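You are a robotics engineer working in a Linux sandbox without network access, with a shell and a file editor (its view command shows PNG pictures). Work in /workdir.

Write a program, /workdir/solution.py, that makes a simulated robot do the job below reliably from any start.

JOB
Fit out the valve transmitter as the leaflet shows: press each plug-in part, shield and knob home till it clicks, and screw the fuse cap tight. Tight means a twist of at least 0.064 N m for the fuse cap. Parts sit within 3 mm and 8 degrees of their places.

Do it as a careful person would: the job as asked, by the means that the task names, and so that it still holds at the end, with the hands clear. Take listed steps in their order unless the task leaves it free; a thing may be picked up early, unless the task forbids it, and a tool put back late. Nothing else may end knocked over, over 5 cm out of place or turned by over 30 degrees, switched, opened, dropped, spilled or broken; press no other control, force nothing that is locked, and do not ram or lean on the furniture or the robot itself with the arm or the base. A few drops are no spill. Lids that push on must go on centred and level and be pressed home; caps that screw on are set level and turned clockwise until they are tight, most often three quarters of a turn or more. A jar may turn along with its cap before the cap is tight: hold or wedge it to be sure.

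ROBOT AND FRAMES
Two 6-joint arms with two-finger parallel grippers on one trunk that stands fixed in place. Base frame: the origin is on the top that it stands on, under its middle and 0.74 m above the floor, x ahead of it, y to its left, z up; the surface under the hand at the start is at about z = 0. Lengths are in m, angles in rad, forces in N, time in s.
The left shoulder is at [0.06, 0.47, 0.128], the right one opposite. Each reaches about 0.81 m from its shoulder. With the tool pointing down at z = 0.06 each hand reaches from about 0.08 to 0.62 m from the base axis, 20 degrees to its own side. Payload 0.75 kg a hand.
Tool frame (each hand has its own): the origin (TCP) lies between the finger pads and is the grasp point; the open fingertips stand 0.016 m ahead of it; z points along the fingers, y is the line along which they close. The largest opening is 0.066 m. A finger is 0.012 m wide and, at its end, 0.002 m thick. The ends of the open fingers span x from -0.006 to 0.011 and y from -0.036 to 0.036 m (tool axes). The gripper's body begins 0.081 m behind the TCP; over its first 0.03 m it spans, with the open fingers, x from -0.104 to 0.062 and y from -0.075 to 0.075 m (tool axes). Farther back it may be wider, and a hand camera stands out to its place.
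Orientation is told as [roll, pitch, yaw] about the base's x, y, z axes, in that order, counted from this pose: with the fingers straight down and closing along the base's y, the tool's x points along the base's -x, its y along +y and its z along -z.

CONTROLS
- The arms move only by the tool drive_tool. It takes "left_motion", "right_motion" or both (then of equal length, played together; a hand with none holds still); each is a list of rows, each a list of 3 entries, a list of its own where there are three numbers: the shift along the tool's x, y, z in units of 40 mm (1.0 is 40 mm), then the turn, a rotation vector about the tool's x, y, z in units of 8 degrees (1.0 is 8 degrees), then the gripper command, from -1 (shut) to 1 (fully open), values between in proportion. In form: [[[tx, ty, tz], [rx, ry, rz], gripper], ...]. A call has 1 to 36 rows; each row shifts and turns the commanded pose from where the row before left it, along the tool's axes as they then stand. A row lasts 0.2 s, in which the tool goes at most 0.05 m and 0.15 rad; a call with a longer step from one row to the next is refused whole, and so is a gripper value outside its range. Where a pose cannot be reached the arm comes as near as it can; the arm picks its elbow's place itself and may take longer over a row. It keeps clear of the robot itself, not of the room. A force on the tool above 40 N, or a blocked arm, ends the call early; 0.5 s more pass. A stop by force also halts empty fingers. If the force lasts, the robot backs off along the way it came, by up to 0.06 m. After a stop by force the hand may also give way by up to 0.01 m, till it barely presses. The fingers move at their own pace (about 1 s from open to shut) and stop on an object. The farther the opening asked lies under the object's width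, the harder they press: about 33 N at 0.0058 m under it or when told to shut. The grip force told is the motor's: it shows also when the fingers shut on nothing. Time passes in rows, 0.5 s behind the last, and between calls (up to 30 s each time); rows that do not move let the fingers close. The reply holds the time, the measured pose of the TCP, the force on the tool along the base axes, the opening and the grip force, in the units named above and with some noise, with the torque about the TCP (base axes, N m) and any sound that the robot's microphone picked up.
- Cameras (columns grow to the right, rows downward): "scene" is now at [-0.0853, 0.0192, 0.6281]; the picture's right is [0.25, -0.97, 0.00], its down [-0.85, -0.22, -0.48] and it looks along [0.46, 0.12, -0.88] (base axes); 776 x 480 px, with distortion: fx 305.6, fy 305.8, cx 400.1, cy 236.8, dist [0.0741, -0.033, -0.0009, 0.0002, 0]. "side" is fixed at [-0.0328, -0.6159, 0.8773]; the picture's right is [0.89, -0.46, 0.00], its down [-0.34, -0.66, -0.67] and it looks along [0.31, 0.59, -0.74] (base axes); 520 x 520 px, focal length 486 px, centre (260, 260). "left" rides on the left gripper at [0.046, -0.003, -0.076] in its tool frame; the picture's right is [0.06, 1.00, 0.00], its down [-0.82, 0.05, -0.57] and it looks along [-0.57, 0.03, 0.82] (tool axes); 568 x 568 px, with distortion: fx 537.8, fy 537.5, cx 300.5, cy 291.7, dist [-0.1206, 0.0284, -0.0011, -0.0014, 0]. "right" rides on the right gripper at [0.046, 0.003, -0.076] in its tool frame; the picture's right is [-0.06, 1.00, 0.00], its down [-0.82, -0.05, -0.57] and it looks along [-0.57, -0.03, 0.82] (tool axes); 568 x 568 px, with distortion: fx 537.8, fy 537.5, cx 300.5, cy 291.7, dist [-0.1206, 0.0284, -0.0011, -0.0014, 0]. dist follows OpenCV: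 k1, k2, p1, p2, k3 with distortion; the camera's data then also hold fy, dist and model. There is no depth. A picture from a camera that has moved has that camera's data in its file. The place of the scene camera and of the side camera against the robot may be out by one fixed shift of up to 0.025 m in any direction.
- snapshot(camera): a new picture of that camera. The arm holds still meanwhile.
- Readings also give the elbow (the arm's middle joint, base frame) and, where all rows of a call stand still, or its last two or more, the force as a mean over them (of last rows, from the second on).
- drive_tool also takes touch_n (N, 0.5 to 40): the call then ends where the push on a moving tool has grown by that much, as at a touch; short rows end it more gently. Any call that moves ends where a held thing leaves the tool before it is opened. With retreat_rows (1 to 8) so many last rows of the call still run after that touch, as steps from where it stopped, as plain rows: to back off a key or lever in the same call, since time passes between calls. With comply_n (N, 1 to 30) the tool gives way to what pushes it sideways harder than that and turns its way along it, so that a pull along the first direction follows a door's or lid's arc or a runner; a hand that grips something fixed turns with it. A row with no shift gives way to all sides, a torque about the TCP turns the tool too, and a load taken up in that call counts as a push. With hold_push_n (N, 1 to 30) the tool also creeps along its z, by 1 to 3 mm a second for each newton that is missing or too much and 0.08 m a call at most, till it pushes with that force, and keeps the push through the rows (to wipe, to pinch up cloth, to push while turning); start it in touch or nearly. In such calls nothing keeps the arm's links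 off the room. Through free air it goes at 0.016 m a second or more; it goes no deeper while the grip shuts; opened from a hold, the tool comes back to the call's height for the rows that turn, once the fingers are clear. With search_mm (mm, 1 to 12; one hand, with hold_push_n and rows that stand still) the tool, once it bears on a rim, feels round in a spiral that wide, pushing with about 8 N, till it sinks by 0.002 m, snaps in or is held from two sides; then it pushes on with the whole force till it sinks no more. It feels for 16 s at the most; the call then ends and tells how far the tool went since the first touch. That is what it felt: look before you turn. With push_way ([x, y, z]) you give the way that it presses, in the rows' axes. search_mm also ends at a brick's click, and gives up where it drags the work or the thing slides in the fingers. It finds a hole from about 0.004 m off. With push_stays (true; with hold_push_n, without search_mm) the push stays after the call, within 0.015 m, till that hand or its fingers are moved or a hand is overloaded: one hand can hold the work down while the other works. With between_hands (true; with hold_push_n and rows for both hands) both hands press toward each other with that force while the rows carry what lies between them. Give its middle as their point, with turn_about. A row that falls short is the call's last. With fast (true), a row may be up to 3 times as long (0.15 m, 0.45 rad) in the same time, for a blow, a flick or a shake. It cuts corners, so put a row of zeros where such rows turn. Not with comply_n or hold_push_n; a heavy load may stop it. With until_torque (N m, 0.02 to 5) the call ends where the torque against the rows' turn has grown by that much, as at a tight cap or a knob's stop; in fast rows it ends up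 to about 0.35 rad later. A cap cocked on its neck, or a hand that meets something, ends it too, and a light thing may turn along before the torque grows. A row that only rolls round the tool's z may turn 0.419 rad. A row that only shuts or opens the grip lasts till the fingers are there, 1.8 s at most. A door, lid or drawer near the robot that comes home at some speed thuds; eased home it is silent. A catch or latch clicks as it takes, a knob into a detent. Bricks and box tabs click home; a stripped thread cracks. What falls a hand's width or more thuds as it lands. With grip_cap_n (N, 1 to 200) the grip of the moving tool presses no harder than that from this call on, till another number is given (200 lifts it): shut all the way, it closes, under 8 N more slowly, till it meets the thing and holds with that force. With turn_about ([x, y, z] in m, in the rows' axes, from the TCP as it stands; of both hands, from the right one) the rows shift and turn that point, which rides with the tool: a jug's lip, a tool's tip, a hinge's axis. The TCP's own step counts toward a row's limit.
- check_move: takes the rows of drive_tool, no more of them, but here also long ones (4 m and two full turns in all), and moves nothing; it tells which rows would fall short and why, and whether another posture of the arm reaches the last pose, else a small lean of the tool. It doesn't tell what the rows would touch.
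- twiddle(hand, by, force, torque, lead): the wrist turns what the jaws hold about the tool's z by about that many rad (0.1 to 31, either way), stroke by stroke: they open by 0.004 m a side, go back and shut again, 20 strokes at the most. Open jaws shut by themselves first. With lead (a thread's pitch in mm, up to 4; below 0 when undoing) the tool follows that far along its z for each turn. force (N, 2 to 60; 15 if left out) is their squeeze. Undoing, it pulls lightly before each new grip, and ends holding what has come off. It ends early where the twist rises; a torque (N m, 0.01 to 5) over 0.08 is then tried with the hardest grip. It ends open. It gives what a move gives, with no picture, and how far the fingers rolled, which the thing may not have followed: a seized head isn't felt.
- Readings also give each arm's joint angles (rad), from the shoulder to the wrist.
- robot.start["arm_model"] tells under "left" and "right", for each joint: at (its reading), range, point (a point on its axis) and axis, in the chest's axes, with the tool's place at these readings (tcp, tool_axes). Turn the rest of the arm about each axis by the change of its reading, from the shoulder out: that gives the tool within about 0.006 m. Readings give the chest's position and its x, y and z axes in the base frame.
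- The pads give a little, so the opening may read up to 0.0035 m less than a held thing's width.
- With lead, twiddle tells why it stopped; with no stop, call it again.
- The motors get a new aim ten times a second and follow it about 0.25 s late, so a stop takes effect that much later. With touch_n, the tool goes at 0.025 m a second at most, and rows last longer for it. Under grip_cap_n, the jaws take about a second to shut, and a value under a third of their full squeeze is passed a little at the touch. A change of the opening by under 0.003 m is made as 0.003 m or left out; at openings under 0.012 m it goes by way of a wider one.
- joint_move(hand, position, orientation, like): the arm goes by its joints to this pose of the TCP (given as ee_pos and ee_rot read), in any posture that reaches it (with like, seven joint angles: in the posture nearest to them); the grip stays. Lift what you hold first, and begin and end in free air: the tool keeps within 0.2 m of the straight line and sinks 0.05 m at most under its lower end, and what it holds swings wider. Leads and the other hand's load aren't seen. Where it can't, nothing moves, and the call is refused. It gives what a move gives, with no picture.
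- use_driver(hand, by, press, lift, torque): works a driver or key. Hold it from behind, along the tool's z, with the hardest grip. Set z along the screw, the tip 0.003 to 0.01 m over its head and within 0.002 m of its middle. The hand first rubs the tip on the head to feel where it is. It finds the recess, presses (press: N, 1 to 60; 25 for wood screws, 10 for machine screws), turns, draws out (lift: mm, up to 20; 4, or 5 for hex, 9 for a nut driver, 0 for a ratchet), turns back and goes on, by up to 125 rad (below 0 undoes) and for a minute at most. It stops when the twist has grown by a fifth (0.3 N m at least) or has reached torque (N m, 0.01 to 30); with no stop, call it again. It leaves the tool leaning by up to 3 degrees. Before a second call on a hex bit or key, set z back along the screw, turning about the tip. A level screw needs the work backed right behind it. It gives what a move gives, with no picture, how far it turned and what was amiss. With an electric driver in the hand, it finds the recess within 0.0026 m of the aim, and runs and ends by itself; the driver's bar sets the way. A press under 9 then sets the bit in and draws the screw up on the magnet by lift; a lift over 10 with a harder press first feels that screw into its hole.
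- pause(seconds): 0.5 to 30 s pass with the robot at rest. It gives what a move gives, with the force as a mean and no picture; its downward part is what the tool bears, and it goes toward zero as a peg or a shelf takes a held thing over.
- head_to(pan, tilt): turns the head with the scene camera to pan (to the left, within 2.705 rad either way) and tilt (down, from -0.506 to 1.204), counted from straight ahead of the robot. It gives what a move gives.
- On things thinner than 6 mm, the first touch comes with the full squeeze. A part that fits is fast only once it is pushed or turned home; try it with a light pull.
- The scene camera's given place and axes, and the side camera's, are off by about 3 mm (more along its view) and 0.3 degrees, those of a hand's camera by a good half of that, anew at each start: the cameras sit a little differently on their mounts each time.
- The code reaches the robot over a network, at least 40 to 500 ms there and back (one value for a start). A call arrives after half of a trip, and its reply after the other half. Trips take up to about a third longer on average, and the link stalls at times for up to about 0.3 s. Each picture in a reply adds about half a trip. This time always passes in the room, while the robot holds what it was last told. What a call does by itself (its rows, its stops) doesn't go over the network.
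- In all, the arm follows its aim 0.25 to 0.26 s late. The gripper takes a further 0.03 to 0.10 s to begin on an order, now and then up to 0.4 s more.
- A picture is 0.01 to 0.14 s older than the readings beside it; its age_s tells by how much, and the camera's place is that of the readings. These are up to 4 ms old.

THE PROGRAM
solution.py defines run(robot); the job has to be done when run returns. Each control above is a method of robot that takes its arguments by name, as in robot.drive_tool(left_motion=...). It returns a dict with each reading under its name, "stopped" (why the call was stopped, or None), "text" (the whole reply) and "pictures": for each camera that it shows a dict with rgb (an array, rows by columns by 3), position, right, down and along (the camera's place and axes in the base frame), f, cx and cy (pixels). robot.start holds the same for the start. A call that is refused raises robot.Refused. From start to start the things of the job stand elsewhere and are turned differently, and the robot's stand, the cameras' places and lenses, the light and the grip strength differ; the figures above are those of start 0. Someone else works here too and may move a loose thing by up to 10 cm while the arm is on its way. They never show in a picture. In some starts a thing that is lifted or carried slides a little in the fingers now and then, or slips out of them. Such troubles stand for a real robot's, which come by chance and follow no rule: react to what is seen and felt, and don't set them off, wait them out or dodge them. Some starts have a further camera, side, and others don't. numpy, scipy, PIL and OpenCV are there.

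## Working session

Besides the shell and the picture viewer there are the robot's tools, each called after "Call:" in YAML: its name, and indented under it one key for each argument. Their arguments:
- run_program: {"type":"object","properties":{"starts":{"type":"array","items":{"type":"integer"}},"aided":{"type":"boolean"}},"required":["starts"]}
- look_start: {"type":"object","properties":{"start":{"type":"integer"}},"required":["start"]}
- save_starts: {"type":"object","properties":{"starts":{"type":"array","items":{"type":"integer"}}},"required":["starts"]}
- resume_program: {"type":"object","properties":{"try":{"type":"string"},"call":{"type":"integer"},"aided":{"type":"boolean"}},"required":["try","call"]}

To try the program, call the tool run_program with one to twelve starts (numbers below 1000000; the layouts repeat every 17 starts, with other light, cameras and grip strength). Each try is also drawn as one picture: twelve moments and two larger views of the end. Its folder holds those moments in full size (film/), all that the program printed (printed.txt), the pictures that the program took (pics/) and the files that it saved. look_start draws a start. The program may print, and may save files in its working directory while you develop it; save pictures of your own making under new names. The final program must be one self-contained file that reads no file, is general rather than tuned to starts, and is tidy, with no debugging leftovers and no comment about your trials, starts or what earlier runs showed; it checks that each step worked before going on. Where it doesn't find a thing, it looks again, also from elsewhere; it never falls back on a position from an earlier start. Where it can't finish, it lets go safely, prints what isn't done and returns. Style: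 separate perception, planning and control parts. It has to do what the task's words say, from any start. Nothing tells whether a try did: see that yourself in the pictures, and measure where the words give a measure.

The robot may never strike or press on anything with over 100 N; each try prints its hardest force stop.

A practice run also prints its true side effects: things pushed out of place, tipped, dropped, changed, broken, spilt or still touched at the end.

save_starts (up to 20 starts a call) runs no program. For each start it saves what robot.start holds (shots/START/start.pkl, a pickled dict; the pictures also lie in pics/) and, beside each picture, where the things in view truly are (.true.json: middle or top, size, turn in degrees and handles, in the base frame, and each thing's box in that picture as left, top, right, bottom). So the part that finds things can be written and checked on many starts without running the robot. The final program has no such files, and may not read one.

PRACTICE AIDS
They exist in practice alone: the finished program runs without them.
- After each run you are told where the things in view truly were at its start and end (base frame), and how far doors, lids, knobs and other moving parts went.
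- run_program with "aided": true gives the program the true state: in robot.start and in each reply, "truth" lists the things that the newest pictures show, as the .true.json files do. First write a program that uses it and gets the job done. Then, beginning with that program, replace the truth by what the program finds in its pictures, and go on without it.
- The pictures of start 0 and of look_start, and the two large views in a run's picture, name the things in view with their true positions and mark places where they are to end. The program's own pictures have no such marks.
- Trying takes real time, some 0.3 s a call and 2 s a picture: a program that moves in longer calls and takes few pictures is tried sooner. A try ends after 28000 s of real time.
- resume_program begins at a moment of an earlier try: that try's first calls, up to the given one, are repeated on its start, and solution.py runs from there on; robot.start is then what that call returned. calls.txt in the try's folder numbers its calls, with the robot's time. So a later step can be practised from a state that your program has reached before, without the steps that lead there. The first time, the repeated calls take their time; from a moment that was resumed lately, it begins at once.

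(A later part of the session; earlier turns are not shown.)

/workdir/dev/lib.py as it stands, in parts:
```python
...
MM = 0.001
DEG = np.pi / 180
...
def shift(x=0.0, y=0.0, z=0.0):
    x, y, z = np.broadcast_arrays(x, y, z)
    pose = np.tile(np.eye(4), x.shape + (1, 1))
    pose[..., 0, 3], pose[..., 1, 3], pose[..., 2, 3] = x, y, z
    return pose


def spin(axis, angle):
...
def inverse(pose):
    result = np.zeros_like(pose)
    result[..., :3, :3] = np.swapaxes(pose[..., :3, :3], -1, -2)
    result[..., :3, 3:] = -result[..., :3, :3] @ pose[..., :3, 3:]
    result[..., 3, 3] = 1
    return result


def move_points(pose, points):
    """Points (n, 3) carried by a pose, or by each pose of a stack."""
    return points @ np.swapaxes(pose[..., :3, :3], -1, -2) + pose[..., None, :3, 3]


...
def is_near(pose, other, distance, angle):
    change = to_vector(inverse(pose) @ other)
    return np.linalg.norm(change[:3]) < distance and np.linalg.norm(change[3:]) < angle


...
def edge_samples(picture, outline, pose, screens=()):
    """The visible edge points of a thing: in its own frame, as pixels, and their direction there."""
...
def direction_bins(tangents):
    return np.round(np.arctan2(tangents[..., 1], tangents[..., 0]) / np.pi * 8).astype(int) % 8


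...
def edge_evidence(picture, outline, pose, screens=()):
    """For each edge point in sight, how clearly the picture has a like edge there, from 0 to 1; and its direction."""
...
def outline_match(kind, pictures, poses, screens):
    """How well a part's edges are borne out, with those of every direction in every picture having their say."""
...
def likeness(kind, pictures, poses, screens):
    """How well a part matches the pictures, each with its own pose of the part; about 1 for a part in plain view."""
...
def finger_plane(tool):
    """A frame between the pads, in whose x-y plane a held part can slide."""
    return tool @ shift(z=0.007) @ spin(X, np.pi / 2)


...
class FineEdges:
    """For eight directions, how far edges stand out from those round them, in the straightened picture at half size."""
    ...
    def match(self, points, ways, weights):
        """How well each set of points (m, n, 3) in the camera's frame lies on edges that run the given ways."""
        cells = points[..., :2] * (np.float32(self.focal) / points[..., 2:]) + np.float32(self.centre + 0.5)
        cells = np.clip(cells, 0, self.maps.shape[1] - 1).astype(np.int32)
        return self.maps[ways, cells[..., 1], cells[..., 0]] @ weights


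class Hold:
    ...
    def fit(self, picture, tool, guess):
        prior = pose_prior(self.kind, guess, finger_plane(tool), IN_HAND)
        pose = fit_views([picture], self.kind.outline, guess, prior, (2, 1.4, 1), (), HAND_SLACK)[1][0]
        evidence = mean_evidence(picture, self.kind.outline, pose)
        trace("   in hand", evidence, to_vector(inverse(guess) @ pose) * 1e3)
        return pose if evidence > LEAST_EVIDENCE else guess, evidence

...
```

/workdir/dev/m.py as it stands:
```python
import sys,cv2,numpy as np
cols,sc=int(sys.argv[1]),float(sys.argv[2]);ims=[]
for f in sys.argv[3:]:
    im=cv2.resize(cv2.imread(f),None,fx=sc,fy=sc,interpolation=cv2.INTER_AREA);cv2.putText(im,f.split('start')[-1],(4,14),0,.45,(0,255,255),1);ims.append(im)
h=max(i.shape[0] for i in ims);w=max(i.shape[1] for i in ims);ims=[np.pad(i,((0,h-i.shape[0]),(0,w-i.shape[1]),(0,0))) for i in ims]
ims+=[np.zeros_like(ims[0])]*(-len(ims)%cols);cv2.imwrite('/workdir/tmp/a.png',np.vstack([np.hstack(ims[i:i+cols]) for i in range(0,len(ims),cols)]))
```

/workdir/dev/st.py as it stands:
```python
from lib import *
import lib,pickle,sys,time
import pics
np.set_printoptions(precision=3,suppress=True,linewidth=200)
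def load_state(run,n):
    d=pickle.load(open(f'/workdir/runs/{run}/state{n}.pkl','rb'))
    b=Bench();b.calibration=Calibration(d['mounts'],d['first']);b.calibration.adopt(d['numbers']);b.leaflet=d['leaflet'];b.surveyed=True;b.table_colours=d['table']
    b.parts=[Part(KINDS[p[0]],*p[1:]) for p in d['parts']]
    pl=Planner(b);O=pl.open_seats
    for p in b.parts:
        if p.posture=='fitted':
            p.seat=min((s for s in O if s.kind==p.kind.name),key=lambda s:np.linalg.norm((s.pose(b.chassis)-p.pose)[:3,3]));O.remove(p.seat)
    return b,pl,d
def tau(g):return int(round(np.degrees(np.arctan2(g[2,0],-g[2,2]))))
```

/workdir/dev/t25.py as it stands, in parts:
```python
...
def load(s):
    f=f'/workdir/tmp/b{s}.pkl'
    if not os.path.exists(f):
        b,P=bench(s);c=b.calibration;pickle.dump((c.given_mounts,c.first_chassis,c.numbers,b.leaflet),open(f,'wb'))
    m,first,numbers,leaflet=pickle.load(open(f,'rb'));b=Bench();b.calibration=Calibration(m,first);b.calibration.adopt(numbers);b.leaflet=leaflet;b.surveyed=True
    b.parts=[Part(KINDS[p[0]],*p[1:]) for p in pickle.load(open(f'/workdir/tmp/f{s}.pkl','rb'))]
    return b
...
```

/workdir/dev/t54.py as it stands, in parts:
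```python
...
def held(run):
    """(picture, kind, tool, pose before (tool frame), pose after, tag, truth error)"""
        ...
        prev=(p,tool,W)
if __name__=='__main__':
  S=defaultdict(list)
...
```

```bash
cd /workdir/dev && python m.py 4 0.7 ../runs/037_start48/o0606_ref.jpg ../runs/037_start48/o0608_held.jpg ../runs/037_start48/o0611_held.jpg ../runs/037_start48/o0614_held.jpg; cat ../src/e_parts.py
```

```text
# ======================================================================
# The parts, in mm: the origin at the middle of the foot, z up the part
# ======================================================================

def turned_outline(profile, circles, cores):
    """A round part from its profile of (radius, height) pairs, its circular edges and its opaque lengths."""
    outline = Outline()
    for lower, upper in zip(profile, profile[1:]):
        if upper[1] - lower[1] > 1.8:
            outline.flank(0, 0, lower, upper, int(np.hypot(*np.subtract(upper, lower)) / 2.2) + 1)
    for radius, height in circles:
        outline.circle(0, 0, height, radius, int(2.4 * radius) + 4)
    for radius, bottom, top in cores:
        outline.tube(0, 0, bottom, top, 0, radius)
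    return outline


def valve_outline(profile, circles, cores, plate):
    radius, bottom, top = plate
    outline = turned_outline(profile, circles, cores + [plate])
    outline.flank(0, 0, (radius, bottom + 2), (radius, top - 2), int((top - bottom) / 4))
    return outline


def can_outline(half_x, half_y, height, seam=None):
    outline = Outline()
    outline.block((-half_x, -half_y, 0), (half_x, half_y, height), 1.5, 1.8)
    if seam:
        outline.rectangle(0, 0, seam, half_x, half_y, 3)
    return outline


def marks_on(body, pins=(), pin_length=0, rings=()):
    """Details that show at one end of a part only: pins at (x, y) places, and rings of (radius, height)."""
    outline = Outline()
    outline.tubes, outline.boxes = body.tubes, body.boxes
    for x, y in pins:
        outline.line((x, y, -0.8), (x, y, -pin_length), 4)
    for radius, height in rings:
        outline.circle(0, 0, height, radius, 20)
    return outline


def pin_ring(radius):
    return [(radius * np.cos(angle), radius * np.sin(angle)) for angle in np.arange(16) * np.pi / 8]


@dataclass
class Kind:
    """What a kind of part looks like and where it can be held."""
    name: str
    half: tuple         # half its size along x and y
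    height: float
    pins: float
    is_round: bool
    lies: bool          # how it is usually found
    outline: Outline
    colours: list       # (from height, to height, colour)
    marks: Outline = None

    @property
    def bulk(self):
        return self.height * self.half[X] * self.half[Y]


# Colours as the logarithm of red to green, blue to green and brightness, against the table's; then the leeway of each.
ORANGE = (0.51, -0.41, -0.43), (0.14, 0.17, 0.4)
BROWN = (0.19, 0.02, -0.9), (0.1, 0.1, 0.35)
GLASS = (-0.09, 0.17, -0.42), (0.05, 0.06, 0.25)
SILVER = (-0.07, 0.18, 0.1), (0.05, 0.06, 0.7)
BLACK = (-0.06, 0.15, -1.0), (0.08, 0.09, 0.4)
GREEN = (-0.74, -0.32, -0.5), (0.35, 0.2, 0.35)
STEEL = (-0.06, 0.17, 0.1), (0.06, 0.08, 0.7)
MAROON = (0.76, 0.14, -0.42), (0.3, 0.1, 0.45)
CREAM = (-0.02, 0.02, 0.41), (0.05, 0.07, 0.35)
CRYSTAL_COLOURS = {"red": ((0.87, 0.12, -0.43), (0.35, 0.1, 0.45)), "yellow": ((0.1, -0.95, 0), (0.08, 0.45, 0.45)),
                   "blue": ((-0.41, 0.8, -0.3), (0.25, 0.3, 0.45))}


def describe_kinds():
    coil = turned_outline([(15, 1.6), (15, 21), (15.7, 21), (15.7, 55), (15, 55), (15, 58.4)],
                          [(13.4, 0), (15, 1.6), (15, 58.4), (13.4, 60)], [(13.4, 0, 60), (15, 1.6, 58.4)])
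    output = valve_outline([(16.4, 1.5), (16.4, 21.2), (15.7, 21.2), (18, 27.5), (18, 74), (12.9, 82.8), (6.3, 85.2),
                            (4.4, 85.2), (4.4, 95)], [(14.9, 0), (16.4, 1.5), (16.4, 21.2), (3.9, 95.2), (15.5, 31.6),
                                                      (15.5, 68.7)],
                           [(14.9, 0, 2), (16.4, 1.5, 21.2), (3.9, 85, 95.2)], (11.1, 31.6, 68.7))
    small = valve_outline([(10.5, 1.2), (10.5, 37.5), (5.4, 44.4), (2.1, 47.7)], [(9.3, 0), (9.1, 8.2), (9.1, 33.3)],
                          [(9.3, 0, 3)], (6.7, 8.2, 33.3))
    shield = turned_outline([(15.5, 0), (15.5, 59.5)], [(15.5, 0), (15.5, 59.5)], [(15.5, 0, 59.5)])
    cooler = turned_outline([(12.9, 1), (12.9, 18)], [(12.9, 18), (12.9, 1), (8, 18)], [(12.9, 0, 18)])
    fuse = turned_outline([(5, 1), (5, 37)], [(4.3, 38), (5, 28.4), (5, 9.6), (5, 1)], [(5, 1, 37), (4.3, 0, 38)])
    cap = turned_outline([(12.3, 0), (12.3, 20), (13.1, 20), (13.1, 31)], [(12.3, 0), (13.1, 31)],
                         [(12.3, 0, 20), (13.1, 20, 31)])
    knob = turned_outline([(15.8, 0), (15.8, 2.3), (11.8, 2.3), (11.8, 21)], [(15.8, 0), (15.8, 2.3), (11.8, 21)],
                          [(15.8, 0, 2.3), (11.8, 0, 21)])
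    relay, crystal = can_outline(14, 14, 37, 7), can_outline(4.5, 9.5, 24)
    crystal_pins = marks_on(crystal, [(0, side * y) for side in (-1, 1) for y in (5.5, 6.7)], 4)
    kinds = [
        Kind("coil", (15.8, 15.8), 60, 7, True, True, coil, [(4, 56, ORANGE)], marks_on(coil, pin_ring(9), 7)),
        Kind("output valve", (18, 18), 95.2, 9, True, True, output, [(4, 18, BROWN), (35, 65, GLASS)]),
        Kind("cooler", (12.9, 12.9), 18, 0, True, False, cooler, [(16, 18, SILVER)]),
        Kind("small valve", (10.5, 10.5), 47.7, 6.5, True, True, small, [(12, 30, GLASS)],
             marks_on(small, pin_ring(6), 6.5)),
        Kind("shield", (15.5, 15.5), 59.5, 0, True, True, shield, [(5, 55, BLACK)], marks_on(shield, rings=[(5.6, 59.5)])),
        Kind("relay", (14, 14), 37, 7, False, True, relay, [(1.5, 5.5, BLACK), (10, 34, GREEN)]),
        Kind("fuse", (5, 5), 38, 0, True, False, fuse, [(30, 37, STEEL)]),
        Kind("fuse cap", (13.1, 13.1), 31, 0, True, False, cap, [(20, 31, MAROON)]),
        Kind("knob", (15.8, 15.8), 21, 0, True, False, knob, [(18, 21, CREAM)])]
    kinds += [Kind(name + " crystal", (4.5, 9.5), 24, 4, False, True, crystal, [(4, 20, colour)], crystal_pins)
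              for name, colour in CRYSTAL_COLOURS.items()]
    return {kind.name: kind for kind in kinds}


KINDS = describe_kinds()
PART_COUNTS = {name: 1 for name in KINDS} | {"output valve": 2, "cooler": 2, "small valve": 3, "shield": 3, "knob": 2}


def resting_pose(kind, posture):
    """A part's pose on a table, with the middle of its footprint at the origin."""
    if posture == "standing":
        return np.eye(4)
    if posture == "upside down":
        return shift(z=kind.height * MM) @ spin(X, np.pi)
    if posture == "lying":
        return shift(-kind.height / 2 * MM, 0, kind.half[X] * MM) @ spin(Y, np.pi / 2)
    return shift(-kind.height / 2 * MM, 0, kind.half[Y] * MM) @ spin(Y, np.pi / 2) @ spin(Z, np.pi / 2)


def postures_of(kind):
    """The ways in which a part can rest on the table, the usual one first."""
    postures = ["lying", "standing"] if kind.lies else ["standing", "lying"]
    if not kind.name.endswith("valve") and kind.name != "fuse":
        postures.append("upside down")
    return postures + ["on edge"] * (kind.half[X] != kind.half[Y])


# Round parts that are thinner in places: radius, from height, to height.
STEPPED = {"output valve": [(18, -9, 84), (4.5, 84, 95.2)], "knob": [(11.8, 0, 21), (15.8, 0, 2.3)]}


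def part_solids(kind, pose):
    if not kind.is_round:
        return [Solid.box(pose, *[(-half * MM, half * MM) for half in kind.half], (-kind.pins * MM, kind.height * MM))]
    posts = STEPPED.get(kind.name, [(kind.half[X], -kind.pins, kind.height)])
    return [Solid.post(pose, *np.array(post) * MM) for post in posts]


def part_balls(kind, pose):
    """Balls that cover a part."""
    radius = (kind.half[X] if kind.is_round else np.hypot(*kind.half) * 0.9) * MM
    ends = np.array([(0, 0, -kind.pins * MM + 0.6 * radius), (0, 0, kind.height * MM - 0.6 * radius)])
    return ball_row(*move_points(pose, ends), int(kind.height * MM / radius) + 2, radius)


@dataclass(eq=False)
class Part:
    kind: Kind
    pose: np.ndarray
    posture: str
    score: float = 0.0
    certainty: float = 1.0  # how well its foot is known from its top
    seat: "Seat" = None     # where it stands on the chassis, if it does
    misfits: Counter = field(default_factory=Counter)       # how often each seat has failed to take it

    @property
    def middle(self):
        return (self.pose @ (0, 0, self.kind.height / 2 * MM, 1))[:3]

    @property
    def is_upright(self):
        return abs(self.pose[Z, Z]) > 0.7

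    def solids(self):
        return part_solids(self.kind, self.pose)

    def overlaps(self, other):
        """Whether the two could not both be there."""
        small, big = sorted((self, other), key=lambda part: part.kind.bulk)
        spine = move_points(small.pose, np.linspace(0.1, 0.8, 7)[:, None] * (0, 0, small.kind.height * MM))
        return big.solids()[0].distance(spine).min() - min(small.kind.half) * MM < -0.004


# Where the fingers may hold each kind: from height, to height, and the widths there along y and along x.
HOLDS = {"coil": (3, 58, (31, 31)), "output valve": (28, 73, (36, 36)), "cooler": (2, 18, (25.8, 25.8)),
         "small valve": (3, 37, (21, 21)), "shield": (2, 59, (31, 31)), "relay": (2, 36, (28, 28)),
         "fuse": (2, 37, (10, 10)), "fuse cap": (3, 31, (25.5, 25.5)), "knob": (5, 21, (23.5, 23.5))}
HOLDS |= {name + " crystal": (1, 23, (19, 9)) for name in CRYSTAL_COLOURS}
# Where the fingertips press on each kind from above: the height, and the opening between them.
PRESSES = {"coil": (60, 12), "output valve": (85, 14), "cooler": (18, 12), "small valve": (45, 9), "shield": (59.5, 18),
           "relay": (37, 12), "knob": (21, 12)} | {name + " crystal": (24, 0) for name in CRYSTAL_COLOURS}
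# Kinds whose members look alike, though each may latch on one of their seats only.
PAIRED = ("shield", "knob")


@dataclass(eq=False)
class Seat:
    """Where a part is to stand, in mm on the chassis: its foot, and the foot's height at the rim it has to pass."""
    kind: str
    x: float
    y: float
    z: float
    rim: float
    clear: float = 0        # the height of whatever the part has to be lowered over first
    clicks: bool = True

    @property
    def depth(self):
        return (self.rim - self.z) * MM

    @property
    def lift(self):
        """How far above the seat the part is free to move sideways."""
        return (max(self.rim + KINDS[self.kind].pins, self.clear) - self.z) * MM

    def pose(self, chassis):
        return chassis @ shift(self.x * MM, self.y * MM, self.z * MM)


def leaflet_steps():
    """The seats in the order in which the leaflet fills them."""
    def inside(kind, socket, clicks=True):
        return Seat(kind, *socket[:2], KINDS[kind].pins - 1, socket[-1], clicks=clicks)

    seats = [inside("coil", COIL_SOCKET)] + [inside("output valve", socket) for socket in OUTPUT_SOCKETS]
    seats += [Seat("cooler", *socket[:2], 93.5, 103.3, clicks=False) for socket in OUTPUT_SOCKETS]
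    seats += [inside("small valve", socket) for socket in SMALL_SOCKETS]
    seats += [Seat("shield", *socket[:2], -1, socket[-1], 54) for socket in SMALL_SOCKETS]
    seats += [inside("relay", RELAY_SOCKET), inside("fuse", FUSE_HOLDER, False)]
    seats += [Seat("fuse cap", *FUSE_HOLDER[:2], 18.8, FUSE_HOLDER[-1], 38, False)]
    seats += [inside(colour + " crystal", socket) for colour, socket in CRYSTAL_SOCKETS.items()]
    return seats + [Seat("knob", *shaft[:2], 4.6, shaft[-1]) for shaft in SHAFTS]
```

View /workdir/tmp/a.png

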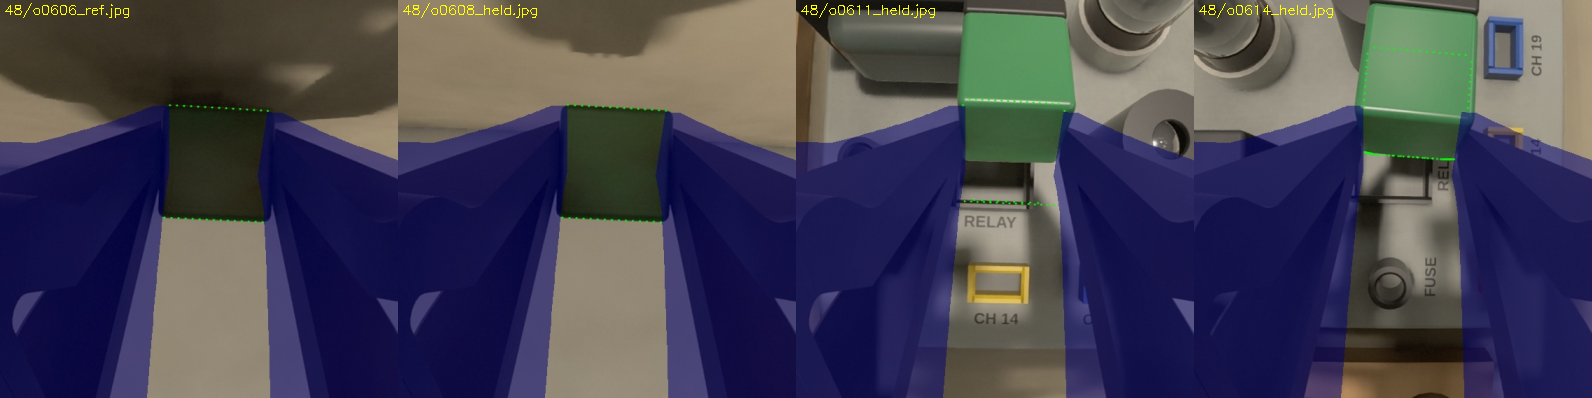

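```bash
cd /workdir/dev && cat ../src/c_outline.py | sed -n 1,99p; ls ../runs | tail -22; cat pics.py
```

```text
# ======================================================================
# Outlines: the edges that a thing shows to a camera (built in mm)
# ======================================================================

def shares(count):
    return (np.arange(count) + 1) / (count + 1)


class Outline:
    """Sample points on sharp edges, round flanks and bevels, and the bodies that hide them."""

    def __init__(self):
        self.edges = np.zeros((0, 6))
        self.flanks = np.zeros((0, 5))
        self.bevels = np.zeros((0, 13))
        self.tubes = np.zeros((0, 6))
        self.boxes = np.zeros((0, 2, 3))

    def circle(self, x, y, z, radius, count=24):
        angle = (np.arange(count) + 0.5) * 2 * np.pi / count
        c, s, zero = np.cos(angle), np.sin(angle), np.zeros(count)
        self.edges = np.r_[self.edges, np.c_[np.c_[x + radius * c, y + radius * s, z + zero] * MM, -s, c, zero]]

    def line(self, start, end, count):
        run = np.subtract(end, start)
        points = (start + shares(count)[:, None] * run) * MM
        self.edges = np.r_[self.edges, np.c_[points, np.tile(unit(run), (count, 1))]]

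    def rectangle(self, x, y, z, half_x, half_y, spacing=4):
        for sign in (-1, 1):
            self.line((x - half_x, y + sign * half_y, z), (x + half_x, y + sign * half_y, z), int(2 * half_x / spacing))
            self.line((x + sign * half_x, y - half_y, z), (x + sign * half_x, y + half_y, z), int(2 * half_y / spacing))

    def flank(self, x, y, lower, upper, count):
        """The side of a cone between two (radius, height) pairs."""
        (r0, z0), (r1, z1) = lower, upper
        rows = [np.r_[np.array([x, y, z0 + t * (z1 - z0), r0 + t * (r1 - r0)]) * MM, (r1 - r0) / (z1 - z0)]
                for t in shares(count)]
        self.flanks = np.r_[self.flanks, rows]

    def tube(self, x, y, bottom, top, inner, outer):
        self.tubes = np.r_[self.tubes, [np.array([x, y, bottom, top, inner, outer]) * MM]]

    def box(self, low, high):
        self.boxes = np.r_[self.boxes, [np.array([low, high]) * MM]]

    def block(self, low, high, radius, spacing):
        """A box with rounded edges."""
        low, high, axes, rows = np.array(low, float), np.array(high, float), np.eye(3), []
        self.box(low + 0.3 * radius, high - 0.3 * radius)
        for k, a, b in itertools.product(range(3), (-1, 1), (-1, 1)):
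            first, second = a * axes[(k + 1) % 3], b * axes[(k + 2) % 3]
            for t in shares(int((high[k] - low[k]) / spacing)):
                point = (low + high) / 2 + (first + second) * ((high - low) / 2 - radius)
                point[k] = low[k] + t * (high[k] - low[k])
                rows.append(np.r_[point * MM, axes[k], first, second, radius * MM])
        self.bevels = np.r_[self.bevels, rows]

    def seen_from(self, eye):
        """Points and directions of the edges that are in sight from a place in the thing's frame."""
        points, directions = [self.edges[:, :3]], [self.edges[:, 3:]]
        x, y, z, radius, slope = self.flanks.T
        grazing = (radius + slope * (eye[Z] - z)) / (np.hypot(eye[X] - x, eye[Y] - y) + 1e-9)
        for sign in (-1, 1):
            angle = np.arctan2(eye[Y] - y, eye[X] - x) + sign * np.arccos(np.clip(grazing, -1, 1))
            c, s, shows = np.cos(angle), np.sin(angle), np.abs(grazing) < 1
            points.append(np.c_[x + radius * c, y + radius * s, z][shows])
            directions.append(np.c_[slope * c, slope * s, np.ones(len(c))][shows])
        centre, along, first, second, radius = np.split(self.bevels, [3, 6, 9, 12], axis=1)
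        normal = unit(np.cross(along, eye - centre))
        normal *= np.sign((normal * (first + second)).sum(1))[:, None]
        shows = ((normal * first).sum(1) > 0) & ((normal * second).sum(1) > 0)
        points = np.concatenate(points + [(centre + radius * normal)[shows]])
        directions = np.concatenate(directions + [along[shows]])
        shows = ~self.hides(points, eye)
        return points[shows], directions[shows]

    def hides(self, points, eye, slack=0.15 * MM):
        """Which points lie behind this thing; a negative slack counts near misses too."""
        ray = eye - points
        ray[np.abs(ray) < 1e-9] = 1e-9
        hidden = np.zeros(len(points), bool)
        if len(self.tubes):
            x, y, bottom, top, inner, outer = self.tubes.T
            px, py, pz = points[:, :1] - x, points[:, 1:2] - y, points[:, 2:]
            dx, dy, dz = ray[:, :1], ray[:, 1:2], ray[:, 2:]
            a, b = (bottom + slack - pz) / dz, (top - slack - pz) / dz
            enter, leave = np.maximum(np.minimum(a, b), 0), np.minimum(np.maximum(a, b), 1)
            nearest = np.clip(-(px * dx + py * dy) / (dx * dx + dy * dy), enter, leave)
            least, at_entry, at_exit = (np.hypot(px + t * dx, py + t * dy) for t in (nearest, enter, leave))
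            in_wall = (least < outer - slack) & (np.maximum(at_entry, at_exit) > inner + slack)
            hidden |= ((leave > enter) & in_wall).any(1)
        if len(self.boxes):
            a = (self.boxes[:, 0] + slack - points[:, None]) / ray[:, None]
            b = (self.boxes[:, 1] - slack - points[:, None]) / ray[:, None]
            hidden |= (np.maximum(np.minimum(a, b).max(2), 0) < np.minimum(np.maximum(a, b).min(2), 1)).any(1)
        return hidden
029_start7
030_start7
031_start7
032_start7
033_start7
034_start17
034_start20
034_start21
034_start23
035_start21
035_start22
035_start27
035_start31
036_start31
037_start25
037_start26
037_start28
037_start38
037_start39
037_start48
038_start39
038_start48
import pickle,glob,sys,json,numpy as np,cv2
sys.path.insert(0,'/workdir/dev')
import lib
def records(run):
    f=open('/workdir/runs/%s/pics.pkl'%run,'rb');out=[]
    while True:
        try:out.append(pickle.load(f))
        except EOFError:break
    return out
_F={}
def files(run):
    if run not in _F:
        d='/workdir/runs/%s/'%run
        calls=[int(l.split()[0]) for l in open(d+'calls.txt') if 'snapshot' in l]
        F=sorted((f for f in glob.glob(d+'pics/*.png') if '/000_' not in f),key=lambda f:int(f.split('/')[-1].split('_')[0]))
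        _F[run]=dict(zip(calls,F))
    return _F[run]
def picture(run,m):
    if m['n'] not in files(run):return None
    p=object.__new__(lib.Picture)
    p.rgb=cv2.imread(files(run)[m['n']])[...,::-1].copy()
    p.side,p.read_q,p.opening,p.pose,p.lens,p.distortion,p.table,p.n=m['side'],m['read_q'],m['opening'],m['pose'],m['lens'],m['dist'],m['table'],m['n']
    p.size=np.array(p.rgb.shape[1::-1]);p._tones=None;p.blocked=np.zeros(p.rgb.shape[:2],bool)
    p.mount=mount(run,m['side']);p.block_fingers(p.mount)
    return p
_M={}
def state(run):
    if run not in _M:
        d=pickle.load(open(sorted(glob.glob('/workdir/runs/%s/state*.pkl'%run))[0],'rb'))
        c=lib.Calibration(d['mounts'],d['first']);c.adopt(d['numbers']);_M[run]=(c,d)
    return _M[run]
def mount(run,side):return state(run)[0].mounts[side]
def sheet(ims,cols,path='/workdir/tmp/a.png'):
    h=max(i.shape[0] for i in ims);w=max(i.shape[1] for i in ims);rows=-(-len(ims)//cols)
    S=np.zeros((rows*h,cols*w,3),'u1')
    for k,i in enumerate(ims):S[k//cols*h:k//cols*h+i.shape[0],k%cols*w:k%cols*w+i.shape[1]]=i
    cv2.imwrite(path,S[...,::-1])
def bright(p):return (255*(p.rgb/255)**0.7).astype('u1')
```

```bash
cd /workdir/dev && export OMP_NUM_THREADS=1 OPENBLAS_NUM_THREADS=1 && cat > t55.py <<'EOF'
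from t54 import *
import time,copy,lib
lib.trace=lambda *a:None
WIDE=np.arange(-100,100.1,2.5)*DEG
SL=np.stack(np.meshgrid(*[np.arange(-12,12.1,0.75)*MM]*2),-1).reshape(-1,2)
def wide(p,kind,tool,edges,held):
    plane,into=finger_plane(tool),inverse(p.pose)
    slides=np.float32(SL@(into@plane)[:3,:2].T)[:,None];out=[]
    for t in WIDE:
        pose=plane@spin(Z,t)@inverse(plane)@tool@held
        pts,_,tg=edge_samples(p,kind.outline,pose)
        if len(pts)<8:out.append((0,0,pose));continue
        s=edges.match(np.float32(move_points(into@pose,pts))+slides,direction_bins(tg),np.ones(len(pts)))
        k=s.argmax();out.append((s[k],len(pts),shift(*plane[:3,:2]@SL[k])@pose))
    return out
def feats(p,kind,pose,edges):
    ev,ways=edge_evidence(p,kind.outline,pose)
    pts,_,tg=edge_samples(p,kind.outline,pose)
    m=edges.match(np.float32(move_points(inverse(p.pose)@pose,pts))[None],direction_bins(tg),np.ones(len(pts)))[0] if len(pts) else 0
    return dict(ev=ev,ways=ways,m=m,like=likeness(kind,[p],[pose],()),om=outline_match(kind,[p],[pose],()))
if __name__=='__main__':
  R=[];rng=np.random.default_rng(0)
  for run in sys.argv[2:]:
    last=None
    for p,kind,tool,prev,W,tag,err in held(run):
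        edges=FineEdges(p)
        if tag=='held' and last is not None:
            H=object.__new__(Hold);H.kind=kind;h=inverse(tool)@W
            both=copy.copy(edges);both.maps=np.minimum(edges.maps,last[0].maps)
            still=is_near(h,last[1],0.0015,0.03)
            rec=dict(run=run,n=p.n,kind=kind.name,err=err,still=still,true=feats(p,kind,W,edges),true2=feats(p,kind,W,both)['m'])
            for key,E in(('alt',edges),('alt2',both)):
                o=wide(p,kind,tool,E,h);z=np.array([s/np.sqrt(n+15) for s,n,_ in o]);z[np.abs(WIDE)<14*DEG]=-9;alts=[]
                for _ in range(3):
                    k=z.argmax();z[np.abs(WIDE-WIDE[k])<9*DEG]=-9
                    pose=H.fit(p,tool,o[k][2])[0];f=feats(p,kind,pose,E);f['twist']=WIDE[k]/DEG;f['pose']=pose;alts.append(f)
                rec[key]=alts
            R.append(rec)
        last=(edges,inverse(tool)@W)
    print(run,len(R),flush=True)
  pickle.dump(R,open(sys.argv[1],'wb'))
EOF
(time python t55.py /workdir/tmp/w1.pkl 037_start48 037_start25 035_start27 037_start26) > ../tmp/w1.txt 2>&1 &
cd /workdir/dev; (time python t55.py /workdir/tmp/w2.pkl 037_start28 037_start38 035_start21 035_start22) > ../tmp/w2.txt 2>&1; sleep 5; cat ../tmp/w1.txt ../tmp/w2.txt
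```

```text
037_start48 37
037_start25 89
035_start27 152
037_start26 215

real	4m6.720s
user	3m59.883s
sys	0m0.493s
037_start28 50
037_start38 110
035_start21 179
035_start22 236

real	4m18.937s
user	4m10.932s
sys	0m0.637s
```

```bash
cd /workdir/dev && cat > t56.py <<'EOF'
import pickle,numpy as np
from collections import defaultdict
R=pickle.load(open('../tmp/w1.pkl','rb'))+pickle.load(open('../tmp/w2.pkl','rb'))
bad=lambda r:r['err'] and (r['err'][0]>12 or r['err'][1]>12)
M={'mean':lambda f:f['ev'].sum()/(len(f['ev'])+15),'z.25':lambda f:(f['ev']-.25).sum()/np.sqrt(len(f['ev'])+15),'z.35':lambda f:(f['ev']-.35).sum()/np.sqrt(len(f['ev'])+15),
 'sum.35':lambda f:(f['ev']-.35).sum()/10,'sum.45':lambda f:(f['ev']-.45).sum()/10,'band':lambda f:f['m']/np.sqrt(len(f['ev'])+15),'bandmean':lambda f:f['m']/(len(f['ev'])+15),'like':lambda f:f['like'],'om':lambda f:f['om']}
for name,m in M.items():
    S=defaultdict(list)
    for r in R:
        d=max(m(f) for f in r['alt'])/max(m(r['true']),1e-3)
        if bad(r):print('   bad',r['n'],round(d,2),[round(f['twist']) for f in r['alt']],end=';')
        else:S[r['kind'].split()[-1] if 'crystal' in r['kind'] else r['kind']].append(d)
    a=np.concatenate(list(S.values()));print('\n',name,'alt>true %.2f  >1.2 %.2f'%((a>1).mean(),(a>1.2).mean()),{k:round((np.array(v)>1).mean(),2) for k,v in S.items()})
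S=defaultdict(list)
for r in R:
    if not r['still']:continue
    d=max(f['m']/np.sqrt(len(f['ev'])+15) for f in r['alt2'])/max(r['true2']/np.sqrt(len(r['true']['ev'])+15),1e-3)
    if bad(r):print('   bad',r['n'],round(d,2),[round(f['twist']) for f in r['alt2']],end=';')
    else:S[r['kind'].split()[-1] if 'crystal' in r['kind'] else r['kind']].append(d)
a=np.concatenate(list(S.values()));print('\n two','alt>true %.2f  >1.2 %.2f'%((a>1).mean(),(a>1.2).mean()),{k:round((np.array(v)>1).mean(),2) for k,v in S.items()})
EOF
python t56.py
```

```text
   bad 611 1.27 [-63, -15, -50];   bad 614 1.12 [-20, -65, 95];   bad 617 1.41 [-22, -38, 70];   bad 519 0.89 [-25, -15, 25];   bad 526 0.79 [-30, -18, 25];   bad 535 0.85 [-35, -15, -25];   bad 537 0.8 [-35, -15, -25];   bad 623 11.01 [-35, -70, -60];   bad 578 0.96 [-15, 15, -25];   bad 586 0.88 [-15, 15, -25];   bad 593 0.84 [-15, 15, -25];   bad 601 0.87 [-15, 15, -25];   bad 607 0.85 [-15, 18, -25];   bad 615 0.96 [-15, 15, -25];
 mean alt>true 0.38  >1.2 0.15 {'coil': np.float64(0.0), 'output valve': np.float64(0.0), 'cooler': np.float64(0.66), 'small valve': np.float64(0.44), 'shield': np.float64(0.22), 'relay': np.float64(0.33), 'fuse': np.float64(0.07), 'fuse cap': np.float64(0.0), 'crystal': np.float64(0.76), 'knob': np.float64(0.24)}
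   bad 611 1.74 [-63, -15, -50];   bad 614 1.02 [-20, -65, 95];   bad 617 1.78 [-22, -38, 70];   bad 519 0.61 [-25, -15, 25];   bad 526 0.54 [-30, -18, 25];   bad 535 0.82 [-35, -15, -25];   bad 537 0.71 [-35, -15, -25];   bad 623 3858.84 [-35, -70, -60];   bad 578 0.86 [-15, 15, -25];   bad 586 0.76 [-15, 15, -25];   bad 593 0.72 [-15, 15, -25];   bad 601 0.75 [-15, 15, -25];   bad 607 0.73 [-15, 18, -25];   bad 615 0.94 [-15, 15, -25];
 z.25 alt>true 0.40  >1.2 0.22 {'coil': np.float64(0.0), 'output valve': np.float64(0.0), 'cooler': np.float64(0.72), 'small valve': np.float64(0.44), 'shield': np.float64(0.23), 'relay': np.float64(0.4), 'fuse': np.float64(0.07), 'fuse cap': np.float64(0.0), 'crystal': np.float64(0.78), 'knob': np.float64(0.24)}
   bad 611 1.8 [-63, -15, -50];   bad 614 1.14 [-20, -65, 95];   bad 617 2.17 [-22, -38, 70];   bad 519 0.64 [-25, -15, 25];   bad 526 0.53 [-30, -18, 25];   bad 535 0.76 [-35, -15, -25];   bad 537 0.63 [-35, -15, -25];   bad 623 3008.84 [-35, -70, -60];   bad 578 0.88 [-15, 15, -25];   bad 586 0.75 [-15, 15, -25];   bad 593 0.7 [-15, 15, -25];   bad 601 0.74 [-15, 15, -25];   bad 607 0.71 [-15, 18, -25];   bad 615 0.93 [-15, 15, -25];
 z.35 alt>true 0.39  >1.2 0.23 {'coil': np.float64(0.0), 'output valve': np.float64(0.0), 'cooler': np.float64(0.69), 'small valve': np.float64(0.44), 'shield': np.float64(0.23), 'relay': np.float64(0.37), 'fuse': np.float64(0.07), 'fuse cap': np.float64(0.0), 'crystal': np.float64(0.77), 'knob': np.float64(0.24)}
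   bad 611 2.36 [-63, -15, -50];   bad 614 0.92 [-20, -65, 95];   bad 617 2.21 [-22, -38, 70];   bad 519 0.41 [-25, -15, 25];   bad 526 0.45 [-30, -18, 25];   bad 535 0.82 [-35, -15, -25];   bad 537 0.68 [-35, -15, -25];   bad 623 3008.84 [-35, -70, -60];   bad 578 0.77 [-15, 15, -25];   bad 586 0.66 [-15, 15, -25];   bad 593 0.62 [-15, 15, -25];   bad 601 0.66 [-15, 15, -25];   bad 607 0.64 [-15, 18, -25];   bad 615 0.93 [-15, 15, -25];
 sum.35 alt>true 0.40  >1.2 0.28 {'coil': np.float64(0.0), 'output valve': np.float64(0.0), 'cooler': np.float64(0.72), 'small valve': np.float64(0.44), 'shield': np.float64(0.22), 'relay': np.float64(0.4), 'fuse': np.float64(0.07), 'fuse cap': np.float64(0.0), 'crystal': np.float64(0.79), 'knob': np.float64(0.24)}
   bad 611 2.49 [-63, -15, -50];   bad 614 1.14 [-20, -65, 95];   bad 617 3.44 [-22, -38, 70];   bad 519 0.44 [-25, -15, 25];   bad 526 0.34 [-30, -18, 25];   bad 535 0.71 [-35, -15, -25];   bad 537 0.54 [-35, -15, -25];   bad 623 2158.84 [-35, -70, -60];   bad 578 0.79 [-15, 15, -25];   bad 586 0.65 [-15, 15, -25];   bad 593 0.6 [-15, 15, -25];   bad 601 0.64 [-15, 15, -25];   bad 607 0.62 [-15, 18, -25];   bad 615 0.91 [-15, 15, -25];
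 sum.45 alt>true 0.38  >1.2 0.28 {'coil': np.float64(0.0), 'output valve': np.float64(0.0), 'cooler': np.float64(0.66), 'small valve': np.float64(0.41), 'shield': np.float64(0.23), 'relay': np.float64(0.4), 'fuse': np.float64(0.07), 'fuse cap': np.float64(0.0), 'crystal': np.float64(0.77), 'knob': np.float64(0.21)}
   bad 611 3.41 [-63, -15, -50];   bad 614 0.53 [-20, -65, 95];   bad 617 0.55 [-22, -38, 70];   bad 519 0.94 [-25, -15, 25];   bad 526 0.54 [-30, -18, 25];   bad 535 0.73 [-35, -15, -25];   bad 537 0.57 [-35, -15, -25];   bad 623 2844.85 [-35, -70, -60];   bad 578 0.93 [-15, 15, -25];   bad 586 0.7 [-15, 15, -25];   bad 593 0.64 [-15, 15, -25];   bad 601 0.57 [-15, 15, -25];   bad 607 0.59 [-15, 18, -25];   bad 615 1.01 [-15, 15, -25];
 band alt>true 0.43  >1.2 0.26 {'coil': np.float64(0.09), 'output valve': np.float64(0.0), 'cooler': np.float64(0.47), 'small valve': np.float64(0.44), 'shield': np.float64(0.3), 'relay': np.float64(0.47), 'fuse': np.float64(0.07), 'fuse cap': np.float64(0.0), 'crystal': np.float64(0.79), 'knob': np.float64(0.56)}
   bad 611 2.7 [-63, -15, -50];   bad 614 0.59 [-20, -65, 95];   bad 617 0.57 [-22, -38, 70];   bad 519 1.48 [-25, -15, 25];   bad 526 0.85 [-30, -18, 25];   bad 535 0.68 [-35, -15, -25];   bad 537 0.55 [-35, -15, -25];   bad 623 284.49 [-35, -70, -60];   bad 578 1.06 [-15, 15, -25];   bad 586 0.79 [-15, 15, -25];   bad 593 0.71 [-15, 15, -25];   bad 601 0.64 [-15, 15, -25];   bad 607 0.65 [-15, 18, -25];   bad 615 1.01 [-15, 15, -25];
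 bandmean alt>true 0.44  >1.2 0.22 {'coil': np.float64(0.04), 'output valve': np.float64(0.02), 'cooler': np.float64(0.47), 'small valve': np.float64(0.42), 'shield': np.float64(0.31), 'relay': np.float64(0.47), 'fuse': np.float64(0.29), 'fuse cap': np.float64(0.07), 'crystal': np.float64(0.81), 'knob': np.float64(0.53)}
   bad 611 1.33 [-63, -15, -50];   bad 614 0.86 [-20, -65, 95];   bad 617 1.61 [-22, -38, 70];   bad 519 0.67 [-25, -15, 25];   bad 526 0.51 [-30, -18, 25];   bad 535 0.65 [-35, -15, -25];   bad 537 0.55 [-35, -15, -25];   bad 623 57.44 [-35, -70, -60];   bad 578 1.01 [-15, 15, -25];   bad 586 0.9 [-15, 15, -25];   bad 593 0.8 [-15, 15, -25];   bad 601 0.78 [-15, 15, -25];   bad 607 0.79 [-15, 18, -25];   bad 615 0.96 [-15, 15, -25];
 like alt>true 0.37  >1.2 0.19 {'coil': np.float64(0.09), 'output valve': np.float64(0.0), 'cooler': np.float64(0.59), 'small valve': np.float64(0.32), 'shield': np.float64(0.27), 'relay': np.float64(0.43), 'fuse': np.float64(0.43), 'fuse cap': np.float64(0.07), 'crystal': np.float64(0.59), 'knob': np.float64(0.5)}
   bad 611 1.34 [-63, -15, -50];   bad 614 1.0 [-20, -65, 95];   bad 617 1.68 [-22, -38, 70];   bad 519 0.74 [-25, -15, 25];   bad 526 0.68 [-30, -18, 25];   bad 535 0.68 [-35, -15, -25];   bad 537 0.7 [-35, -15, -25];   bad 623 11.65 [-35, -70, -60];   bad 578 0.9 [-15, 15, -25];   bad 586 0.82 [-15, 15, -25];   bad 593 0.76 [-15, 15, -25];   bad 601 0.8 [-15, 15, -25];   bad 607 0.78 [-15, 18, -25];   bad 615 0.93 [-15, 15, -25];
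 om alt>true 0.36  >1.2 0.16 {'coil': np.float64(0.04), 'output valve': np.float64(0.0), 'cooler': np.float64(0.66), 'small valve': np.float64(0.36), 'shield': np.float64(0.19), 'relay': np.float64(0.4), 'fuse': np.float64(0.0), 'fuse cap': np.float64(0.0), 'crystal': np.float64(0.74), 'knob': np.float64(0.24)}
   bad 617 0.51 [-22, -65, -82];   bad 519 1.6 [-15, -30, 25];   bad 526 0.48 [-30, -20, 22];   bad 537 0.55 [-35, -15, -25];   bad 623 53.22 [-32, -22, 48];   bad 578 0.97 [-15, 18, -25];   bad 586 0.74 [-15, 15, 25];   bad 601 0.68 [-15, 15, 25];   bad 607 0.57 [-15, 15, -25];
 two alt>true 0.46  >1.2 0.31 {'coil': np.float64(0.09), 'output valve': np.float64(0.0), 'cooler': np.float64(0.5), 'small valve': np.float64(0.48), 'shield': np.float64(0.29), 'relay': np.float64(0.5), 'fuse': np.float64(0.46), 'fuse cap': np.float64(0.0), 'crystal': np.float64(0.83), 'knob': np.float64(0.56)}
```

```bash
cd /workdir && for r in 034_start20 034_start23 035_start21 035_start22 035_start27 037_start25 037_start26 037_start28 037_start38 037_start48; do echo == $r $(grep -c ^MOVE runs/$r/out.txt) moves; awk '/^MOVE/{m=$0; n=0; pushed=0} /OUTCOME/{pushed=1} /  slide /{n++; if ($0 !~ /slide 0.0 \[0. 0.\]/){sub(/t=[0-9.]* /,"",m); gsub(/ +/," ",m); s=$0; gsub(/ +/," ",s); split(m,a,"cost"); gsub(/\[[^]]*\] (left|right)/,"",a[1]); sub(/\[[^]]*\] $/,"",a[1]); print a[1], "| check",n,(pushed?"P":""), s}} /slipped|lost its/{print "SLIP", m}' runs/$r/out.txt | cut -c6-175; done
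```

```text
== 034_start20 28 moves
#292 cooler standing  tau -25 [ 2. 0. 23.] -> fitted  | check 2   slide 0.0 [0. 0.5] 0.321 0.277 0.321 down [0.4 0.9]
#354 small valve lying  tau 40 [10. 0. 30.9] -> fitted  | check 2   slide 0.0 [-0.5 0.5] 0.138 0.133 0.138 down [-0.6 0.8]
#429 shield lying  tau 40 [ 6. 0. 59.4] -> fitted  | check 3 P  slide 0.0 [ 1.5 -0.5] 0.359 -0.068 0.359 down [-0.6 0.8]
#429 shield lying  tau 40 [ 6. 0. 59.4] -> fitted  | check 4 P  slide 0.0 [0.5 0.5] 0.463 0.112 0.469 down [-0.6 0.8]
#429 shield lying  tau 40 [ 6. 0. 59.4] -> fitted  | check 5 P  slide 0.0 [1. 0.] 0.367 0.046 0.367 down [-0.6 0.8]
#529 shield lying  tau 50 [ 6. 0. 29.6] -> fitted  | check 1   slide 0.0 [ 0.5 -0.5] 0.42 0.368 0.42 down [0.6 0.8]
#646 relay lying  tau 40 [ 6. 0. 36.1] -> fitted  | check 1   slide 1.5 [0. 0.] 0.325 0.291 0.325 down [0.8 0.6]
#676 fuse standing  tau -30 [ 1. 0. 45.] -> fitted  | check 2   slide 0.0 [ 0.5 -0.5] 0.344 0.298 0.359 down [0.5 0.9]
#875 red crystal racked  tau 20 [ 0. 5. 33.] -> fitted  | check 1   slide -3.0 [0. 0.] 0.354 0.307 0.355 down [-0.3 0.9]
#875 red crystal racked  tau 20 [ 0. 5. 33.] -> fitted  | check 2   slide 3.0 [0. 0.] 0.192 0.039 0.199 down [-0.3 1. ]
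#907 yellow crystal lying  tau 40 [16. 0. 28.] -> racked  | check 1   slide 0.0 [-0.5 0.5] 0.407 0.377 0.444 down [0.8 0.6]
#929 yellow crystal racked  tau -10 [ 0. 1. 35.5] -> fitted  | check 1   slide -3.0 [0. 0.] 0.37 0.316 0.37 down [0.2 1. ]
#929 yellow crystal racked  tau -10 [ 0. 1. 35.5] -> fitted  | check 2   slide 0.0 [0. 0.5] 0.345 0.327 0.345 down [0.2 1. ]
#981 blue crystal racked  tau 5 [ 0. 3. 35.5] -> fitted  | check 1   slide -3.0 [ 0. -0.5] 0.343 0.232 0.343 down [-0. 1.]
== 034_start23 26 moves
#228 cooler standing  tau 35 [ 5. 0. 20.5] -> fitted  | check 2   slide -3.0 [0. 0.] 0.279 0.25 0.279 down [-0.6 0.8]
#416 shield lying  tau -70 [-10. 0. 65.4] -> fitted  | check 2   slide 1.5 [-0.5 0. ] 0.384 0.364 0.385 down [0.9 0.3]
#416 shield lying  tau -70 [-10. 0. 65.4] -> fitted  | check 3 P  slide 1.5 [-3. 4.5] 0.32 0.244 0.324 down [0.9 0.3]
#498 shield lying  tau 40 [ 6. 0. 59.4] -> fitted  | check 1   slide -1.5 [0. 0.5] 0.524 0.407 0.524 down [0.8 0.6]
#498 shield lying  tau 40 [ 6. 0. 59.4] -> fitted  | check 2   slide 0.0 [-1. 0.5] 0.409 0.23 0.423 down [-0.6 0.8]
#561 relay lying  tau 35 [ 6. 0. 39.8] -> fitted  | check 2   slide -1.5 [-1.5 5. ] 0.311 0.25 0.311 down [-0.6 0.8]
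#594 fuse standing  tau -35 [-1. 0. 45.] -> fitted  | check 2   slide -1.5 [-0.5 1.5] 0.435 0.392 0.435 down [0.6 0.8]
#766 red crystal lying  tau -60 [-14. 0. 28.] -> racked  | check 2   slide 0.0 [0. 0.5] 0.459 0.444 0.462 down [0.9 0.5]
#789 red crystal racked  tau -30 [-0. -2. 33.] -> fitted  | check 2   slide 0.0 [0. 0.5] 0.304 0.292 0.306 down [0.5 0.9]
#789 red crystal racked  tau -30 [-0. -2. 33.] -> fitted  | check 3 P  slide 0.0 [1.5 1. ] 0.254 0.16 0.26 down [0.5 0.9]
#831 yellow crystal lying  tau 90 [13. 0. 13.] -> lying  | check 1   slide 0.0 [ 0.5 -1. ] 0.423 0.387 0.423 down [-0. 1.]
#876 yellow crystal racked  tau -25 [-0. -1. 33.] -> fitted  | check 1   slide -1.5 [0. 0.5] 0.3 0.279 0.3 down [0.4 0.9]
#876 yellow crystal racked  tau -25 [-0. -1. 33.] -> fitted  | check 2   slide 0.0 [0.5 0. ] 0.273 0.255 0.282 down [0.4 0.9]
#931 blue crystal racked  tau -10 [ 0. 1. 35.5] -> fitted  | check 1   slide -1.5 [ 0.5 -1. ] 0.321 0.229 0.321 down [0.2 1. ]
#982 knob standing  tau 0 [-4. 0. 20.5] -> fitted  | check 2   slide 0.0 [0.5 0. ] 0.318 0.173 0.325 down [-0. 1.]
== 035_start21 33 moves
#468 shield lying  tau -45 [-3. 0. 59.4] -> fitted  | check 3 P  slide 0.0 [-3.5 3. ] 0.356 0.111 0.356 down [0.7 0.7]
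#562 shield lying  tau -55 [-6. 0. 59.4] -> fitted  | check 4 P  slide -1.5 [-0.5 1. ] 0.39 0.342 0.39 down [0.8 0.6]
#562 shield lying  tau -55 [-6. 0. 59.4] -> fitted  | check 5 P  slide 0.0 [-1. 0.] 0.43 0.306 0.43 down [0.8 0.5]
#562 shield lying  tau -55 [-6. 0. 59.4] -> fitted  | check 7 P  slide 0.0 [-0.5 -1. ] 0.431 0.314 0.431 down [0.9 0.5]
#715 relay lying  tau 35 [ 6. 0. 39.8] -> fitted  | check 2   slide -1.5 [-1.5 4.5] 0.348 0.171 0.353 down [-0.6 0.8]
== 035_start22 35 moves
#453 shield lying  tau -45 [-3. 0. 59.4] -> fitted  | check 3 P  slide 0.0 [-2. 1.] 0.445 0.172 0.445 down [0.7 0.7]
== 035_start27 36 moves
#152 small valve lying  tau 65 [11. 0. 2.3] -> lying  | check 2   slide 1.5 [ 0. -2.] 0.327 0.219 0.327 down [0.4 0.9]
#353 small valve lying  tau 55 [10. 0. 30.9] -> fitted  | check 2   slide 0.0 [2. 4.5] 0.136 0.048 0.136 down [-0.8 0.6]
#846 red crystal racked  tau -25 [-0. -1. 33.] -> fitted  | check 2   slide 0.0 [1. 1.5] 0.21 0.077 0.223 down [0.4 0.9]
#1054 knob standing  tau 25 [ 3. 0. 20.5] -> fitted  | check 3 P  slide 1.5 [ 3.5 -10. ] 0.092 0.034 0.097 down [-0.4 0.9]
== 037_start25 26 moves
== 037_start26 31 moves
#108 coil lying  tau 100 [12. 0. 6.] -> lying  | check 2   slide 3.0 [0.5 0.5] 0.352 0.185 0.352 down [-0.2 1. ]
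#502 shield lying  tau 40 [ 8. 0. 41.6] -> fitted  | check 4 P  slide 3.0 [ 1. -2.] 0.347 0.017 0.348 down [-0.7 0.8]
MOVE #608 t=1524.1 relay lying [ 69.8 207.8  14.3] left tau -130 [-7.   0.  -0.9] -> lying [443.5 439.   14. ] cost 27.753 44.0 44.0 cpu 263
== 037_start28 26 moves
#410 shield lying  tau 40 [ 6. 0. 59.4] -> fitted  | check 3 P  slide -1.5 [1. 0.] 0.468 0.214 0.468 down [-0.6 0.8]
#789 red crystal racked  tau 20 [ 0. 5. 33.] -> fitted  | check 2   slide 0.0 [-4. 6.] 0.264 0.174 0.269 down [-0.3 0.9]
== 037_start38 29 moves
#455 shield lying  tau -45 [-3. 0. 59.4] -> fitted  | check 3 P  slide 1.5 [-2. 1.] 0.397 0.163 0.397 down [0.7 0.7]
#604 relay lying  tau 35 [ 6. 0. 39.8] -> fitted  | check 2   slide -1.5 [-4.5 8.5] 0.364 0.2 0.364 down [-0.6 0.8]
== 037_start48 30 moves
#138 output valve lying  tau -50 [-6. 0. 64.2] -> fitted  | check 2   slide 0.0 [3.5 3. ] 0.217 0.091 0.217 down [0.8 0.7]
#310 small valve lying  tau 40 [10. 0. 30.9] -> fitted  | check 2   slide 0.0 [-3. 7.5] 0.125 0.033 0.125 down [-0.6 0.8]
#595 relay lying  tau 35 [ 6. 0. 39.8] -> fitted  | check 2   slide -1.5 [-1.5 10.5] 0.219 0.035 0.225 down [-0.6 0.8]
#595 relay lying  tau 35 [ 6. 0. 39.8] -> fitted  | check 3   slide -6.0 [10.5 6. ] 0.145 0.044 0.145 down [-0.5 0.8]
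```

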